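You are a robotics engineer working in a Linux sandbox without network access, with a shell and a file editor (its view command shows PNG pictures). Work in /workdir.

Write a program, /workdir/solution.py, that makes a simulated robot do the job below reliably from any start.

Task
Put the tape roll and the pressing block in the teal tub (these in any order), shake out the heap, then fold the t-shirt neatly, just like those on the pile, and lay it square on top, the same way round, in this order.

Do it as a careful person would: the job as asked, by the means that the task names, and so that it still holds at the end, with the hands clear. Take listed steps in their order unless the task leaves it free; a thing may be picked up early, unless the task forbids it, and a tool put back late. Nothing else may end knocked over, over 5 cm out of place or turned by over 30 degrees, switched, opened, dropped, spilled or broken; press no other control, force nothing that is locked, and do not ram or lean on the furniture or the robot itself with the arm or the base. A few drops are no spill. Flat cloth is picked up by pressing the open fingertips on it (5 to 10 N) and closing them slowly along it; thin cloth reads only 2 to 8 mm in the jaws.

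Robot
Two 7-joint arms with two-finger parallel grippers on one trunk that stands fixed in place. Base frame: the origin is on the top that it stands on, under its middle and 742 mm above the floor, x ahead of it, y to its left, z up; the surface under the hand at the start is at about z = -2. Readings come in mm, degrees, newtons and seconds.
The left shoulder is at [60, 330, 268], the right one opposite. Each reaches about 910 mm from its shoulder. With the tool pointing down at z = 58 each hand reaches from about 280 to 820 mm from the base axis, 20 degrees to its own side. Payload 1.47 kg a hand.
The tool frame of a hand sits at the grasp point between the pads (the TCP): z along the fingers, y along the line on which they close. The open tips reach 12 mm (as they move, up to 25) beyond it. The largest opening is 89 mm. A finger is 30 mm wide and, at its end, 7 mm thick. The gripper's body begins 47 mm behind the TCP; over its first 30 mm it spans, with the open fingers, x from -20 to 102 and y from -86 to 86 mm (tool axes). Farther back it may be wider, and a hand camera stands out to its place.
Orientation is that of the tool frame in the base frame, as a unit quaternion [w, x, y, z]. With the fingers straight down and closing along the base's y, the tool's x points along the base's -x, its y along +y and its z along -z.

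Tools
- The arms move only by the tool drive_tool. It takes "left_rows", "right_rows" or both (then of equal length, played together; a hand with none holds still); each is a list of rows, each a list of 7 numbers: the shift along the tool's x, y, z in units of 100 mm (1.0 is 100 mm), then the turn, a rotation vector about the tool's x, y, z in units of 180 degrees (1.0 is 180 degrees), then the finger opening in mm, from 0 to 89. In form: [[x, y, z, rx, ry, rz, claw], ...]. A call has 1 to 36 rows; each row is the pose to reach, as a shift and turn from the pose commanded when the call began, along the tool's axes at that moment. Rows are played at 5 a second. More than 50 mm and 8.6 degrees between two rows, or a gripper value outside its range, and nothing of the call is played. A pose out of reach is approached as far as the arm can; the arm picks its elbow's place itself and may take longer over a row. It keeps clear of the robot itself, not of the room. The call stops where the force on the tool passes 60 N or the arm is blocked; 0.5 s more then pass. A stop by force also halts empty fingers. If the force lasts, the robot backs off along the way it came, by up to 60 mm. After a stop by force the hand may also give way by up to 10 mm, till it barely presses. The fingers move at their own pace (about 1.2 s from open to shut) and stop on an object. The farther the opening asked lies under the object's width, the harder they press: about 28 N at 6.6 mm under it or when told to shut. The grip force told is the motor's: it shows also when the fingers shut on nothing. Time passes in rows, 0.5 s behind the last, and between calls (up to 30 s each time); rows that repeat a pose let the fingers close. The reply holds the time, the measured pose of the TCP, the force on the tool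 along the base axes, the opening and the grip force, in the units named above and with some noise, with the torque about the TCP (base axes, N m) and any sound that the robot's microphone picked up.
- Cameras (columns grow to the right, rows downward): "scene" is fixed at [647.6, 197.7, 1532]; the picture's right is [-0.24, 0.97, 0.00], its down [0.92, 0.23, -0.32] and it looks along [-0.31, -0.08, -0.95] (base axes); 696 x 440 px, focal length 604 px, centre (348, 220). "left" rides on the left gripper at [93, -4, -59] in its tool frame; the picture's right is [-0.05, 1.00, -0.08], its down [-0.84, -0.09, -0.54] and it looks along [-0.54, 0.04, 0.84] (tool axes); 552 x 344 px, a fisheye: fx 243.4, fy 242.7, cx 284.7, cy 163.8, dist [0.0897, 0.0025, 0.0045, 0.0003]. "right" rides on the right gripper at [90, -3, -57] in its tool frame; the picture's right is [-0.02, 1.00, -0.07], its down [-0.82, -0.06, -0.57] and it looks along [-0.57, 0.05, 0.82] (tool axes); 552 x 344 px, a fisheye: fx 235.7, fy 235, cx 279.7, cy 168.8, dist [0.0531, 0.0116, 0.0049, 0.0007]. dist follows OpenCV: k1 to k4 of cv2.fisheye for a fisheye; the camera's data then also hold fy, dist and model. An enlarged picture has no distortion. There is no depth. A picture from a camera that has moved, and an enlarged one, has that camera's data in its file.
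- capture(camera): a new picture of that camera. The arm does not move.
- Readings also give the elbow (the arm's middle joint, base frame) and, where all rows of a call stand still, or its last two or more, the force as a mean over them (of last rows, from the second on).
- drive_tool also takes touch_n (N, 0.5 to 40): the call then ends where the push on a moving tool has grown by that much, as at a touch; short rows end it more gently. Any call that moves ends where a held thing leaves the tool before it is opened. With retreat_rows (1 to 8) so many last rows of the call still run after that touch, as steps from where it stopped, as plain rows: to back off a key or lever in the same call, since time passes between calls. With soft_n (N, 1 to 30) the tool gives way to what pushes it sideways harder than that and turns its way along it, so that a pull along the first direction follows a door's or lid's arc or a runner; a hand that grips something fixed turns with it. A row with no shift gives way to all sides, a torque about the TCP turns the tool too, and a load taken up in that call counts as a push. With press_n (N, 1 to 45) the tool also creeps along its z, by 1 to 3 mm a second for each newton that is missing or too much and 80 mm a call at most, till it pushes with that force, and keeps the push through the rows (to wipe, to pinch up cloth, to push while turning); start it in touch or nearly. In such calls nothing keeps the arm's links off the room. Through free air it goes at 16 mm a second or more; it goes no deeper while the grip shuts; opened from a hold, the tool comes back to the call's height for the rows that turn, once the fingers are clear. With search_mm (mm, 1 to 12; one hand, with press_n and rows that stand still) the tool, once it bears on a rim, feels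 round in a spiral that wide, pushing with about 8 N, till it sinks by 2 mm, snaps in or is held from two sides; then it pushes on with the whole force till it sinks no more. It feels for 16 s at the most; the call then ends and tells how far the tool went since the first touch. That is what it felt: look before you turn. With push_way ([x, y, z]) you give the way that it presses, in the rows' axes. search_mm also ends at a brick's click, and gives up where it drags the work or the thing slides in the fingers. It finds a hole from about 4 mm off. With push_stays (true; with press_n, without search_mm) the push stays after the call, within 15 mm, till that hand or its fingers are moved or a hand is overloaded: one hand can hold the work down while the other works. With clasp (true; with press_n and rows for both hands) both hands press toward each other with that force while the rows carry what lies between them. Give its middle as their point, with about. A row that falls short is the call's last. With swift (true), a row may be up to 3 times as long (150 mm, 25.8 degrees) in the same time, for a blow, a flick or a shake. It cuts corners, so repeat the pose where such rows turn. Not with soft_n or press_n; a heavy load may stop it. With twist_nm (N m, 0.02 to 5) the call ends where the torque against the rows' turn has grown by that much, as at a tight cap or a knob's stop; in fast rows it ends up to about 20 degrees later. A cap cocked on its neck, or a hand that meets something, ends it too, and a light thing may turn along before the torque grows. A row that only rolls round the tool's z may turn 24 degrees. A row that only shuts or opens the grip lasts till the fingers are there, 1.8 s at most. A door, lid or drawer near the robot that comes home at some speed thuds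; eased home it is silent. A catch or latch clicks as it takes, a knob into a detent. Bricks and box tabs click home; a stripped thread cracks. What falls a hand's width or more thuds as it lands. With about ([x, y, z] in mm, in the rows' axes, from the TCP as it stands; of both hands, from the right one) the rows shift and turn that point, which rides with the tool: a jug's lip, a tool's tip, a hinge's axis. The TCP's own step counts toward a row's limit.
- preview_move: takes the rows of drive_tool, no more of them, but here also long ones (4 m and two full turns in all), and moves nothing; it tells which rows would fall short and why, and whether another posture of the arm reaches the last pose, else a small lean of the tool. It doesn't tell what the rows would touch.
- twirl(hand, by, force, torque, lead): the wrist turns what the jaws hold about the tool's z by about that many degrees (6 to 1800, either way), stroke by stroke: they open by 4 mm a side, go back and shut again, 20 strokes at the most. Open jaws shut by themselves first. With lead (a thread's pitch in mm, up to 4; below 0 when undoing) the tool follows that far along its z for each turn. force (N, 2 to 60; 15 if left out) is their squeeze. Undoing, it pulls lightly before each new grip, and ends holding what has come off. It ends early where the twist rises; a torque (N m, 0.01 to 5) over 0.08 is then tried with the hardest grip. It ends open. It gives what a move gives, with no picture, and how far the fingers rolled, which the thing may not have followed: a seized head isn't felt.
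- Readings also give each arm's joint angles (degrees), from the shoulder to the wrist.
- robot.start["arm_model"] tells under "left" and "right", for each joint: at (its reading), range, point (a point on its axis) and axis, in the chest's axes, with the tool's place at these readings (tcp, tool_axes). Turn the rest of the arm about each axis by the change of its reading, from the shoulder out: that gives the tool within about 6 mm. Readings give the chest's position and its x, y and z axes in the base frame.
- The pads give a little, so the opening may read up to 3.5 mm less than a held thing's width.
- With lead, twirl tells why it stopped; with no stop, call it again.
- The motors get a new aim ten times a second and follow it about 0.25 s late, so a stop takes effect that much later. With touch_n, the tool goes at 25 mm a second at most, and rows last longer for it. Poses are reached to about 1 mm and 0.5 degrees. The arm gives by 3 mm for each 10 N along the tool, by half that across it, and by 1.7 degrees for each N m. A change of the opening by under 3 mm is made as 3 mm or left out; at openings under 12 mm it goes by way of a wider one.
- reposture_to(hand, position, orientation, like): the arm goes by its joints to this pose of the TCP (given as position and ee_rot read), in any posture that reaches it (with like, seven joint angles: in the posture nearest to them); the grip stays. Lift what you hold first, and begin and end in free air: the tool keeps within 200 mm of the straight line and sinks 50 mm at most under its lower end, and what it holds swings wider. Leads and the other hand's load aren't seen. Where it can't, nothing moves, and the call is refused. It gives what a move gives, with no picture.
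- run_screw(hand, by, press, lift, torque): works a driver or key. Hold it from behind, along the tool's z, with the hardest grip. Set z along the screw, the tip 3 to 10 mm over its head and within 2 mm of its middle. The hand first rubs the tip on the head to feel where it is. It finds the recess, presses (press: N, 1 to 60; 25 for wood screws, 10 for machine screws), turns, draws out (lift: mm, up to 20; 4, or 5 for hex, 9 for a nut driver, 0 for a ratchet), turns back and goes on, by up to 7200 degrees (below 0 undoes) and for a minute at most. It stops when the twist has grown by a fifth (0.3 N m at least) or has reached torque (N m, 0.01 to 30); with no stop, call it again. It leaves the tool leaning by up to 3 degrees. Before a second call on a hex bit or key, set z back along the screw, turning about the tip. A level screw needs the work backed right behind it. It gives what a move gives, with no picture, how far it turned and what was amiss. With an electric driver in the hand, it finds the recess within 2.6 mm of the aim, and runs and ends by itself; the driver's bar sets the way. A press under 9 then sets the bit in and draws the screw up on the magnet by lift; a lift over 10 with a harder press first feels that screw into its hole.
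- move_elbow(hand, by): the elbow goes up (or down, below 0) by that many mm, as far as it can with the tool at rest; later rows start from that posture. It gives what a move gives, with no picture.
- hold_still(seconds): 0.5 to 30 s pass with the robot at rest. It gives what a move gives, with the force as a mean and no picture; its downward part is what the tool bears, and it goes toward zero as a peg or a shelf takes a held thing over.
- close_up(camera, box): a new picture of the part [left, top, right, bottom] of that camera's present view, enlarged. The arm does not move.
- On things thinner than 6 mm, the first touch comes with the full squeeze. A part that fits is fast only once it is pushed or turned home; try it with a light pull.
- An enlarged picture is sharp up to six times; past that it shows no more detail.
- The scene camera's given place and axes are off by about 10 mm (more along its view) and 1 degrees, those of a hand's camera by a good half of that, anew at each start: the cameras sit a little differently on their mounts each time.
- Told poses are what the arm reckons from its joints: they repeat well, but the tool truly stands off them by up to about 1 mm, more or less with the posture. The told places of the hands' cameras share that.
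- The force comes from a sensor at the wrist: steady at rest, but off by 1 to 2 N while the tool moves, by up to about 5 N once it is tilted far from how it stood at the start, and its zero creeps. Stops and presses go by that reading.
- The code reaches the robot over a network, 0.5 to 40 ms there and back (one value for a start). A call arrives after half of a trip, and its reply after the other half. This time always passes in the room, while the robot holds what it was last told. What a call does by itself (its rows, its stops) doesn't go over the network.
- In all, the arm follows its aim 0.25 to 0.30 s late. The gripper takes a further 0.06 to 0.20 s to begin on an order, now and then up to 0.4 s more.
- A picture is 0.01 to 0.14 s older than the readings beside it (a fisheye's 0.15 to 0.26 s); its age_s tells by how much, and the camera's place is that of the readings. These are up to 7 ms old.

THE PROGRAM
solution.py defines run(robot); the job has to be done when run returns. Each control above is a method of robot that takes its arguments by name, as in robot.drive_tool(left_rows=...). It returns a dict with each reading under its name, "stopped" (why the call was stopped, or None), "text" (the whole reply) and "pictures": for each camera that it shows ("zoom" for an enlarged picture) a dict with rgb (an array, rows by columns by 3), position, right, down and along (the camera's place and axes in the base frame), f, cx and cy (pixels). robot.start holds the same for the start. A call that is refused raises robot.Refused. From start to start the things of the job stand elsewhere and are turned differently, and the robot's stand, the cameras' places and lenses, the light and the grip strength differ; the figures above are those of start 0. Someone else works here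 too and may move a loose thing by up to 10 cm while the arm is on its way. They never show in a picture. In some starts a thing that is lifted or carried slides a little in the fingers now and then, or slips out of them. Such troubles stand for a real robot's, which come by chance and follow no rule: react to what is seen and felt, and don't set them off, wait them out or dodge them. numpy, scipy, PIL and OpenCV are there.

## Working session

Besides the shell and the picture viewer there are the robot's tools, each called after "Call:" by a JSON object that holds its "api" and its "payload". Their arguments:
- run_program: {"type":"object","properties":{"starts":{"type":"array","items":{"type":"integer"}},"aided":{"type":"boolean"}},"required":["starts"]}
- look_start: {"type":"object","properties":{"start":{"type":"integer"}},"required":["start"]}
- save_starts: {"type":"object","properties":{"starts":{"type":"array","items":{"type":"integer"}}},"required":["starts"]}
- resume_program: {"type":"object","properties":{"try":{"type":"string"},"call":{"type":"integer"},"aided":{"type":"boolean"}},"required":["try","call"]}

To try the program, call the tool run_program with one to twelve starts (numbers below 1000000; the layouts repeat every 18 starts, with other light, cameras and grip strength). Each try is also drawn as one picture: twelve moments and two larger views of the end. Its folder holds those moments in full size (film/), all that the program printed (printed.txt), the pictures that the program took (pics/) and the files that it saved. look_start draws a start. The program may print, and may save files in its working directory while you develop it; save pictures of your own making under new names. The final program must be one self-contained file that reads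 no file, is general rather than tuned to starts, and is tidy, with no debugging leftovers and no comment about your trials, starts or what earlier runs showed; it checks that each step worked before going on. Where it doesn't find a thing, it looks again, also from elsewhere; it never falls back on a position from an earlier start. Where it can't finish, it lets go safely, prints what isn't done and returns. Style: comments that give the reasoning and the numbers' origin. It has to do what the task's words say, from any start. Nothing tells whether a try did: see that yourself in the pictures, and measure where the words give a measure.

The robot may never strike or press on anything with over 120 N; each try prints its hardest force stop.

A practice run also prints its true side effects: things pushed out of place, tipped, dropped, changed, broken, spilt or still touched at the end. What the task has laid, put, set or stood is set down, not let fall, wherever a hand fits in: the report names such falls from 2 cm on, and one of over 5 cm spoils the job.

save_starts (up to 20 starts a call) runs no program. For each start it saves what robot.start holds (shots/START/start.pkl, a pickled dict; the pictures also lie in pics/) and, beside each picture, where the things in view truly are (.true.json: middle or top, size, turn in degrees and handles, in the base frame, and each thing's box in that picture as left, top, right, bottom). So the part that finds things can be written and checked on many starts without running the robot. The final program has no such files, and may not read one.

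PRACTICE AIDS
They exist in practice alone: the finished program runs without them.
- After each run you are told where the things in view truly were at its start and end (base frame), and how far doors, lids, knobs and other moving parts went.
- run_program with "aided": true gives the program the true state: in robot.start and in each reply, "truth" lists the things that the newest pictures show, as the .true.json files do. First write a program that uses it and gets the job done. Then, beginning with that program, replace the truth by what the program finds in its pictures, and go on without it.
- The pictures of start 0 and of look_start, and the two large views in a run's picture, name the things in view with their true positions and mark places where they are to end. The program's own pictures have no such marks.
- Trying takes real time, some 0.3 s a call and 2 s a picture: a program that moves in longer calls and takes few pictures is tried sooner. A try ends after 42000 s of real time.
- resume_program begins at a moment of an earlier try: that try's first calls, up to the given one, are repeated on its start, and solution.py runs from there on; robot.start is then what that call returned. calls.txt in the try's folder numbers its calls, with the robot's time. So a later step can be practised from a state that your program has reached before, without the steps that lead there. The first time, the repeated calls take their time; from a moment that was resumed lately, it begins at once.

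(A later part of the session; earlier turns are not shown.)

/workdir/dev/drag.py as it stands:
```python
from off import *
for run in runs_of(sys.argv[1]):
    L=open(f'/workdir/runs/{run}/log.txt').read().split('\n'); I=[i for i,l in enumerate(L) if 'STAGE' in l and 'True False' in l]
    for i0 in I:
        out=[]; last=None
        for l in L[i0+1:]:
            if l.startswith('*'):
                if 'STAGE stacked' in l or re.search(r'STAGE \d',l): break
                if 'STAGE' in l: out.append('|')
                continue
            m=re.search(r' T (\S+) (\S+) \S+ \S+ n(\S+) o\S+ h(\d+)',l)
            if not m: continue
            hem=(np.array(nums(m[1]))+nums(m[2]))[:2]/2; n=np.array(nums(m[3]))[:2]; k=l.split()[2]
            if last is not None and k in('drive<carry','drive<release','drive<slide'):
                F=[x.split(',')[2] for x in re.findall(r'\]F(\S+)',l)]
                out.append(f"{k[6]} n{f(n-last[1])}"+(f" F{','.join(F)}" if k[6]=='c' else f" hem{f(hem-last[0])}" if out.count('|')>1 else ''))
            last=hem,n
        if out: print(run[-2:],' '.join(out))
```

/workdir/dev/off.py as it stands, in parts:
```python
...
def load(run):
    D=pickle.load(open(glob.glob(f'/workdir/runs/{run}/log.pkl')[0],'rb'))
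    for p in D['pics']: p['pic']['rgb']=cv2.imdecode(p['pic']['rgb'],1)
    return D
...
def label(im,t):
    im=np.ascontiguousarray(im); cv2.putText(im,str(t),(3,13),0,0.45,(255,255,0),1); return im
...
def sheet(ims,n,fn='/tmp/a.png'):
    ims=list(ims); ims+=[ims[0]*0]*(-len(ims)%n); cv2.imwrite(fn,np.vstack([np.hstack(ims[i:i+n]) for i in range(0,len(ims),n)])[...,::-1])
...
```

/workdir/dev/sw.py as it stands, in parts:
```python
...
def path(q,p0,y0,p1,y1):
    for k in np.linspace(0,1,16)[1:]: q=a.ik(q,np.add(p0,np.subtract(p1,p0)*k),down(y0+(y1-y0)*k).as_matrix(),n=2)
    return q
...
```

View /tmp/a.png

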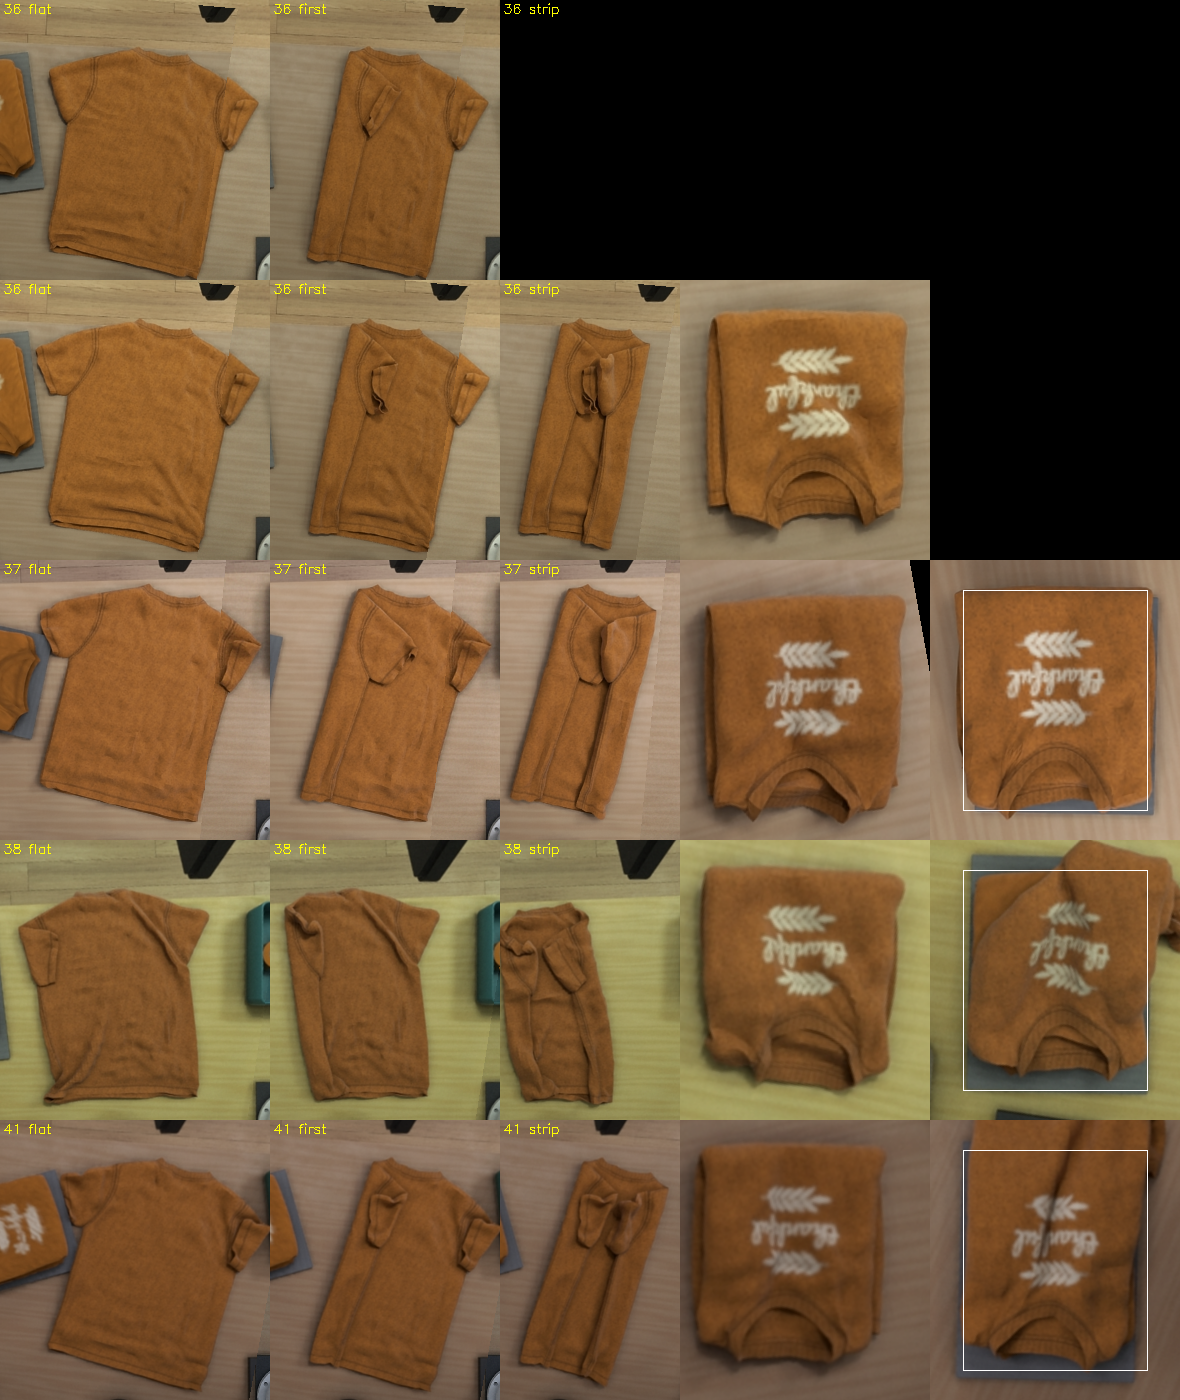

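View /tmp/b.png

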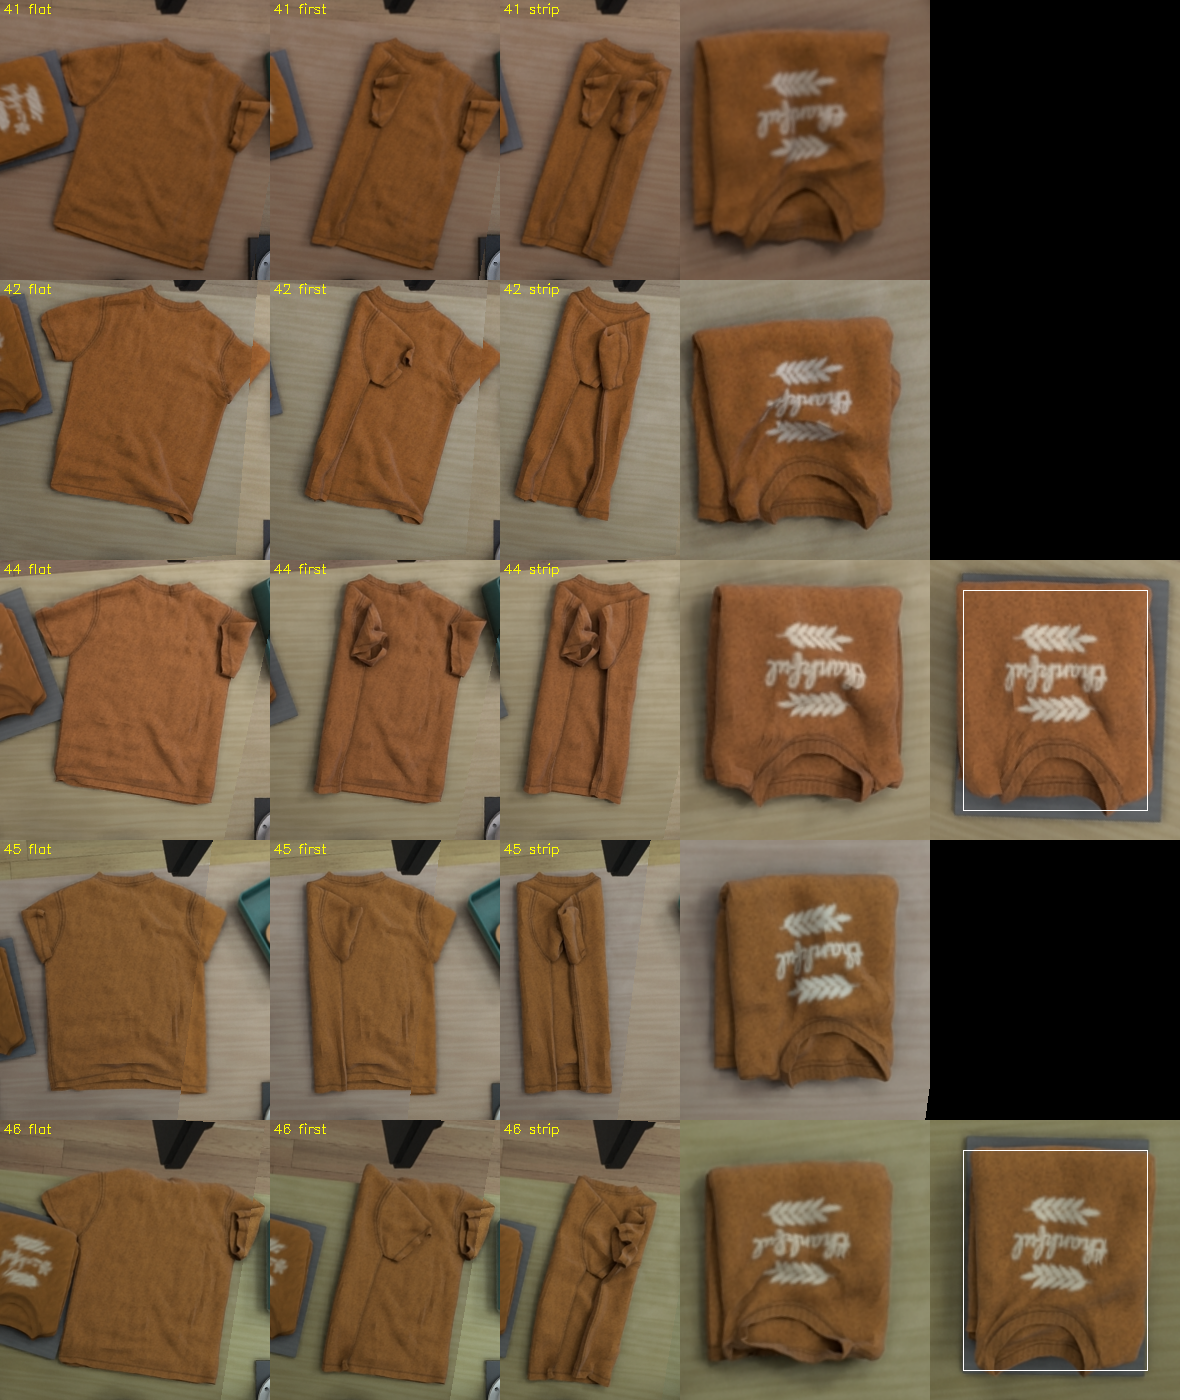

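View /tmp/c.png

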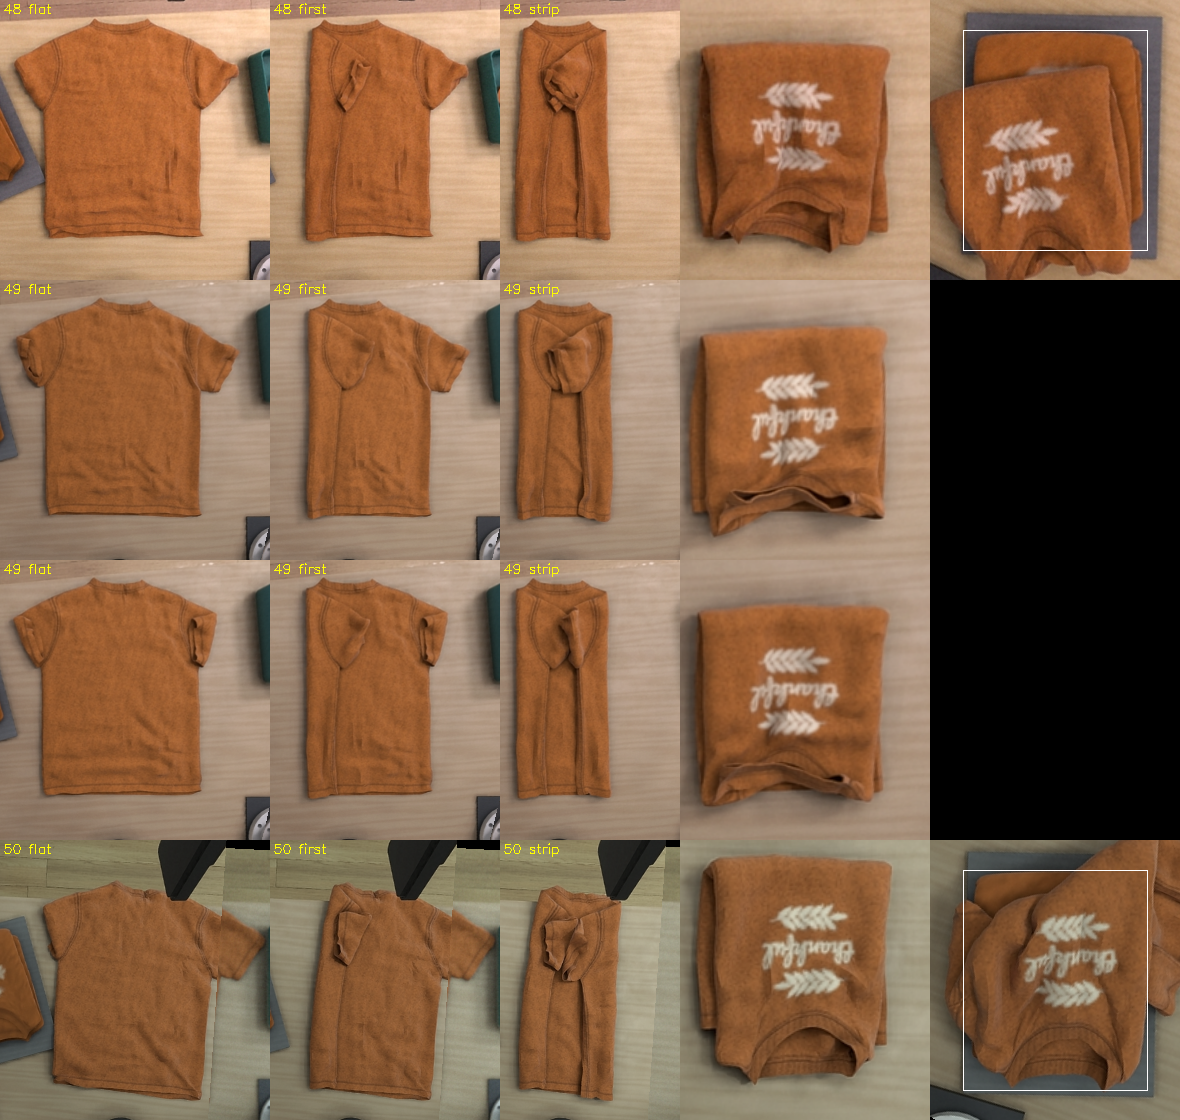

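```bash
cd /workdir/runs; for s in 37 38 41 44 46 48 50; do echo "== $s"; awk '/STAGE packet/{f=1} /STAGE stacked/{exit} f' 017_start$s/log.txt | grep -E 'pinch \{|drive<carry|drive<release|plan [0-9]|share' | tail -6 | sed -E 's/ [0-9.]+\|[0-9]+//; s/ T (\S+ \S+) \S+ \S+/ T \1/' | cut -c1-170; done; grep -h NOWAY 017_start36/log.txt 017_start50/log.txt | cut -c1-300; grep -B3 -A1 'STAGE [0-9]' 017_start50/log.txt | grep STAGE | tail -7; cd ../dev;  python3 drag.py 017 | cut -d'|' -f3-5 | cut -c1-150
```

```text
== 37
* #224 plan 41 {'left': 253, 'right': -267} 
* #229 pinch {'left': 6.1, 'right': 6.7}
  #230 drive<carry l[345,419,270]F0,-1,0 w5.6 r[482,375,263]F-1,-1,-1 w5.1   T 468,381,239 373,391,239 n420,389,267 o0.12 h296
  #231 drive<carry l[315,253,81]F0,0,1 w5.6 r[461,225,83]F-1,0,0 w5.1   T 436,214,59 340,227,51 n389,220,86 o0.25 h109
* #231 plan share 3
  #232 drive<release l[312,243,132]F-1,-1,0 w21.6 r[458,214,132]F-1,0,-1 w21.1   T 433,211,62 339,230,52 n385,196,89 o0.28 h133
== 38
* #269 plan 2 {'left': 280, 'right': -260} 
* #269 plan 2 {'left': 280, 'right': -260} 
* #274 pinch {'left': 4.4, 'right': 6.0}
  #275 drive<carry l[421,441,276]F0,-1,0 w4.4 r[436,287,273]F0,1,0 w4.8   T 435,315,254 358,222,7 n412,349,255 o0.14 h279
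  #276 drive<carry l[250,414,80]F1,0,0 w4.4 r[270,269,80]F0,0,0 w4.8   T 266,291,55 369,206,-1 n240,323,58 o0.24 h89
  #277 drive<release l[219,410,130]F0,0,0 w28.4 r[236,262,130]F0,0,0 w28.8   T 264,289,51 369,205,-1 n225,322,45 o0.27 h86
== 41
* #210 plan 26 {'left': 197, 'right': 17} 10
* #210 plan 68 {'left': 243, 'right': -87} 10
* #215 pinch {'left': 4.8, 'right': 6.1}
  #216 drive<carry l[498,126,284]F0,0,0 w4.4 r[357,103,274]F0,0,0 w5.1   T 307,104,-4 405,113,16 n439,145,278 o0.18 h299
  #217 drive<carry l[448,310,78]F0,0,0 w4.4 r[301,265,78]F0,0,0 w5.1   T 307,104,-4 404,116,16 n384,306,77 o0.35 h101
  #218 drive<release l[439,343,128]F0,0,0 w28.3 r[288,295,127]F-1,0,0 w29.3   T 307,104,-4 404,115,15 n376,327,44 o0.38 h71
== 44
* #219 plan 2 {'left': 263, 'right': -277} 
* #219 plan 2 {'left': 263, 'right': -277} 
* #224 pinch {'left': 7.2, 'right': 6.8}
  #225 drive<carry l[479,397,278]F0,0,0 w4.9 r[529,249,275]F-1,1,-1 w6.1   T 517,272,257 480,370,257 n499,321,283 o0.08 h302
  #226 drive<carry l[320,329,84]F0,0,1 w4.9 r[379,191,85]F0,0,0 w6.1   T 361,209,63 320,302,62 n343,259,90 o0.26 h109
  #227 drive<release l[291,316,134]F0,0,0 w28.9 r[347,177,134]F0,0,0 w30.0   T 352,209,61 315,289,58 n314,240,50 o0.29 h79
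== 46
* #224 plan 2 {'left': 256, 'right': -284} 
* #224 plan 2 {'left': 256, 'right': -284} 
* #229 pinch {'left': 7.6, 'right': 7.2}
  #230 drive<carry l[427,235,258]F0,-1,0 w6.8 r[399,100,260]F0,2,0 w6.0   T 404,171,235 408,214,243 n421,189,266 o0.08 h284
  #231 drive<carry l[272,266,80]F0,0,1 w6.8 r[242,136,79]F0,1,1 w6.0   T 242,205,57 253,247,64 n264,221,86 o0.22 h104
  #232 drive<release l[243,273,129]F0,0,0 w30.8 r[208,142,128]F0,1,0 w30.0   T 242,203,55 239,240,52 n213,228,49 o0.26 h89
== 48
* #242 plan 2 {'left': 270, 'right': -270} 
* #247 pinch {'left': 6.8, 'right': 7.1}
  #248 drive<carry l[412,431,256]F0,0,0 w6.1 r[468,290,257]F0,1,0 w6.5   T 460,316,239 413,399,233 n428,373,257 o0.09 h276
  #249 drive<carry l[272,362,82]F1,0,0 w6.1 r[332,232,81]F1,0,0 w6.5   T 319,251,59 264,337,59 n288,307,82 o0.25 h100
* #249 plan share 3
  #250 drive<release l[266,358,131]F0,0,-1 w22.1 r[323,226,130]F0,0,0 w22.4   T 289,237,61 258,320,101 n273,298,107 o0.25 h141
== 50
* #269 plan 2 {'left': 268, 'right': -272} 
* #269 plan 2 {'left': 268, 'right': -272} 
* #274 pinch {'left': 4.8, 'right': 6.5}
  #275 drive<carry l[411,381,288]F0,-1,-1 w4.1 r[448,234,287]F0,0,0 w4.8   T 426,98,4 350,136,9 n417,301,282 o0.26 h297
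  #276 drive<carry l[239,329,79]F0,0,0 w4.1 r[273,189,80]F0,0,0 w4.8   T 429,94,3 351,134,9 n239,252,74 o0.35 h88
  #277 drive<release l[210,319,129]F0,0,0 w27.9 r[240,180,131]F0,0,0 w28.9   T 429,94,3 352,134,9 n219,243,46 o0.39 h89
* #211 NOWAY post too close at [array([  92., -104.,   48.,  160.]), array([ 404., -201.,   77., -190.])]
* #377 NOWAY arms too close at [array([173.,  94.,  91.,  77.]), array([ 133., -137.,   91., -113.])]
* #382 NOWAY arms too close at [array([173.,  96.,  91.,  77.]), array([ 133., -137.,   91., -113.])]
* #387 NOWAY arms too close at [array([171.,  93.,  91.,  77.]), array([ 134., -138.,   91., -113.])]
* #208 STAGE 3 (array([112.,  -8.]), -8, 303) True False
* #292 STAGE 4 None False False
* #362 STAGE 0 (array([ 427., -110.]), 163, 325) False True
* #377 STAGE 1 (array([100., -10.]), 0, 310) True True
* #382 STAGE 2 (array([100.,  -9.]), 0, 312) True True
* #387 STAGE 3 (array([100., -12.]), 1, 311) True True
* #392 STAGE 4 (array([100., -12.]), 1, 311) True True

 c n[-231,42] F1,1 r n[-55,0] hem[-2,0] |
 c n[-257,66] F1,0 r n[-53,18] hem[0,0] | s n[0,-1] hem[0,0] s n[36,-34] hem[38,-25] s n[-1,1] hem[0,0] | c n[142,431] F0,-1 c n[-31,-169] F1,0 r n[-4
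 s n[0,0] hem[0,0] s n[-36,-6] hem[-2,-1] s n[1,2] hem[0,0] | c n[-180,-33] F1,1 r n[-59,-7] hem[0,1] | c n[165,352] F0,0 c n[-172,-26] F0,0 r n[-15,-
 c n[-227,72] F1,1 r n[-58,22] hem[0,0] | c n[197,182] F0,0 c n[-55,161] F0,0 r n[-8,21] hem[0,0]
 c n[-220,71] F1,0 r n[-63,23] hem[0,0] |
 c n[-289,71] F1,1 r n[-45,8] hem[0,0] |
 c n[-270,36] F1,1 r n[-61,9] hem[-1,0] | c n[247,344] F0,-1 c n[-156,-62] F1,0 r n[-29,-19] hem[-7,-6]
 c n[-251,-13] F0,0 r n[-52,-3] hem[0,-1] |
 s n[0,0] hem[0,0] s n[-26,-5] hem[-15,9] s n[2,0] hem[0,0] | c n[-202,53] F1,1 r n[-42,12] hem[-2,-1] | c n[141,220] F0,0 c n[-157,32] F1,1 r n[-51,7
46 c n[1,2] F0,0
 c n[-272,1] F0,1 r n[-42,9] hem[0,0] | c n[161,367] F0,0 c n[-140,-66] F0,0 r n[-15,-9] hem[-18,-16]
 c n[-263,5] F1,0 r n[-13,2] hem[-2,0] |
 c n[-268,-2] F1,1 r n[-11,0] hem[0,0] |
 s n[0,0] hem[0,0] s n[-9,-1] hem[0,0] s n[2,1] hem[0,0] | c n[-212,15] F0,0 r n[-75,0] hem[0,-1] | c n[190,323] F-1,0 c n[-178,-49] F0,0 r n[-20,-9] 
```

```bash
cd /workdir/runs; sed -n '/level/,$p' 017_start40/log.txt | sed -E 's/ T .*//; s/ [0-9.]+\|[0-9]+//; s/l\[[^ ]* w[0-9.]+ //' | grep -v -E 'travel|reach|score' | head -52 | cut -c1-170; cd ../dev; cat > /tmp/t.py <<'E'
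import sys; sys.path.insert(0,'/workdir/dev')
from off import *
D=load('017_start40'); P=[p for p in D['pics'] if p['where'][1] in('find_again','check_tub') or 'find_again' in p['where']][:6]
sheet([label(p['pic']['rgb'],f"{p['n']} {p['things']['pressing block']['centre'] if 'centre' in p['things']['pressing block'] else ''}") for p in P],3)
E
python3 /tmp/t.py
```

```text
* #21 level -2.4 [-0.2, 0.0, 0.8] -4.0
* #26 tub [395.3, -401.7] 8.5 [188.5, 138.9]
* #37 block [486.1, -23.8] -51.9 [109.8, 41.9]
  #38 drive<grasp r[486,-24,82]F0,0,0 w66.0  
  #39 drive<grasp r[486,-24,51]F-1,-1,2 w66.4 stopped in row 1 (right hand): the force on the tool changed by as much as was asked; the commanded pose now l 
* #44 tub [395.5, -401.6] 8.6 [188.4, 138.7]
* #55 block [495.4, -89.9] -54.4 [109.4, 41.6]
  #56 drive<grasp r[495,-90,82]F0,0,0 w66.0  
  #57 drive<grasp r[495,-90,38]F0,0,0 w66.0  
  #58 drive<grasp r[495,-90,38]F0,0,1 w42.0  
  #59 drive<grasp r[495,-90,92]F0,0,-1 w42.0  
  #60 drive<set_down r[425,-309,92]F0,0,0 w12.4 stopped in row 8 (right hand): the held thing left the tool; the commanded pose is now the measured one 
  #61 drive<put_back r[493,-207,99]F0,0,0 w0.0  
  #62 drive<put_back r[493,-208,41]F0,0,0 w0.0 stopped in row 2 (right hand): the force on the tool changed by as much as was asked; the commanded pose now l 
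  #63 drive<put_back r[494,-208,42]F0,0,2 w14.8  
* #68 tub [396.5, -409.9] 4.8 [188.7, 139.3]
* #79 block [410.3, -296.7] -2.4 [108.3, 42.8]
  #80 drive<grasp r[410,-297,82]F0,0,0 w65.6  
  #81 drive<grasp r[411,-296,48]F-1,0,1 w66.0 stopped in row 1 (right hand): the force on the tool changed by as much as was asked; the commanded pose now l 
* #86 tub [397.3, -410.7] 4.5 [189.0, 139.5]
* #97 block [410.4, -296.8] -2.3 [108.2, 42.6]
  #98 drive<grasp r[410,-297,82]F0,0,0 w65.6  
  #99 drive<grasp r[411,-296,48]F0,0,1 w65.6 stopped in row 1 (right hand): the force on the tool changed by as much as was asked; the commanded pose now l 
* #104 tub [397.7, -411.4] 4.4 [188.5, 139.2]
* #115 block [410.2, -296.5] -2.4 [108.2, 42.6]
  #116 drive<grasp r[410,-296,83]F0,0,0 w65.6  
  #117 drive<grasp r[410,-296,47]F-1,0,1 w66.0 stopped in row 1 (right hand): the force on the tool changed by as much as was asked; the commanded pose now l 
* #122 tub [398.4, -410.7] 4.3 [188.7, 139.4]
* #133 block [410.4, -296.5] -2.4 [108.4, 42.9]
  #134 drive<grasp r[410,-297,82]F0,0,0 w65.6  
  #135 drive<grasp r[410,-296,48]F-1,0,1 w66.0 stopped in row 1 (right hand): the force on the tool changed by as much as was asked; the commanded pose now l 
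* #140 tub [399.4, -411.1] 4.3 [188.7, 139.3]
* #151 block [410.3, -296.3] -2.3 [108.6, 42.8]
  #152 drive<grasp r[410,-297,83]F0,0,0 w65.6  
  #153 drive<grasp r[411,-296,47]F-1,0,2 w66.0 stopped in row 1 (right hand): the force on the tool changed by as much as was asked; the commanded pose now l 
* #158 tub [399.3, -410.9] 4.2 [188.6, 139.3]
* #169 block [410.3, -296.5] -2.5 [108.4, 42.7]
  #170 drive<grasp r[410,-297,82]F0,0,0 w65.6  
  #171 drive<grasp r[410,-296,47]F-1,0,1 w66.0 stopped in row 1 (right hand): the force on the tool changed by as much as was asked; the commanded pose now l 
```

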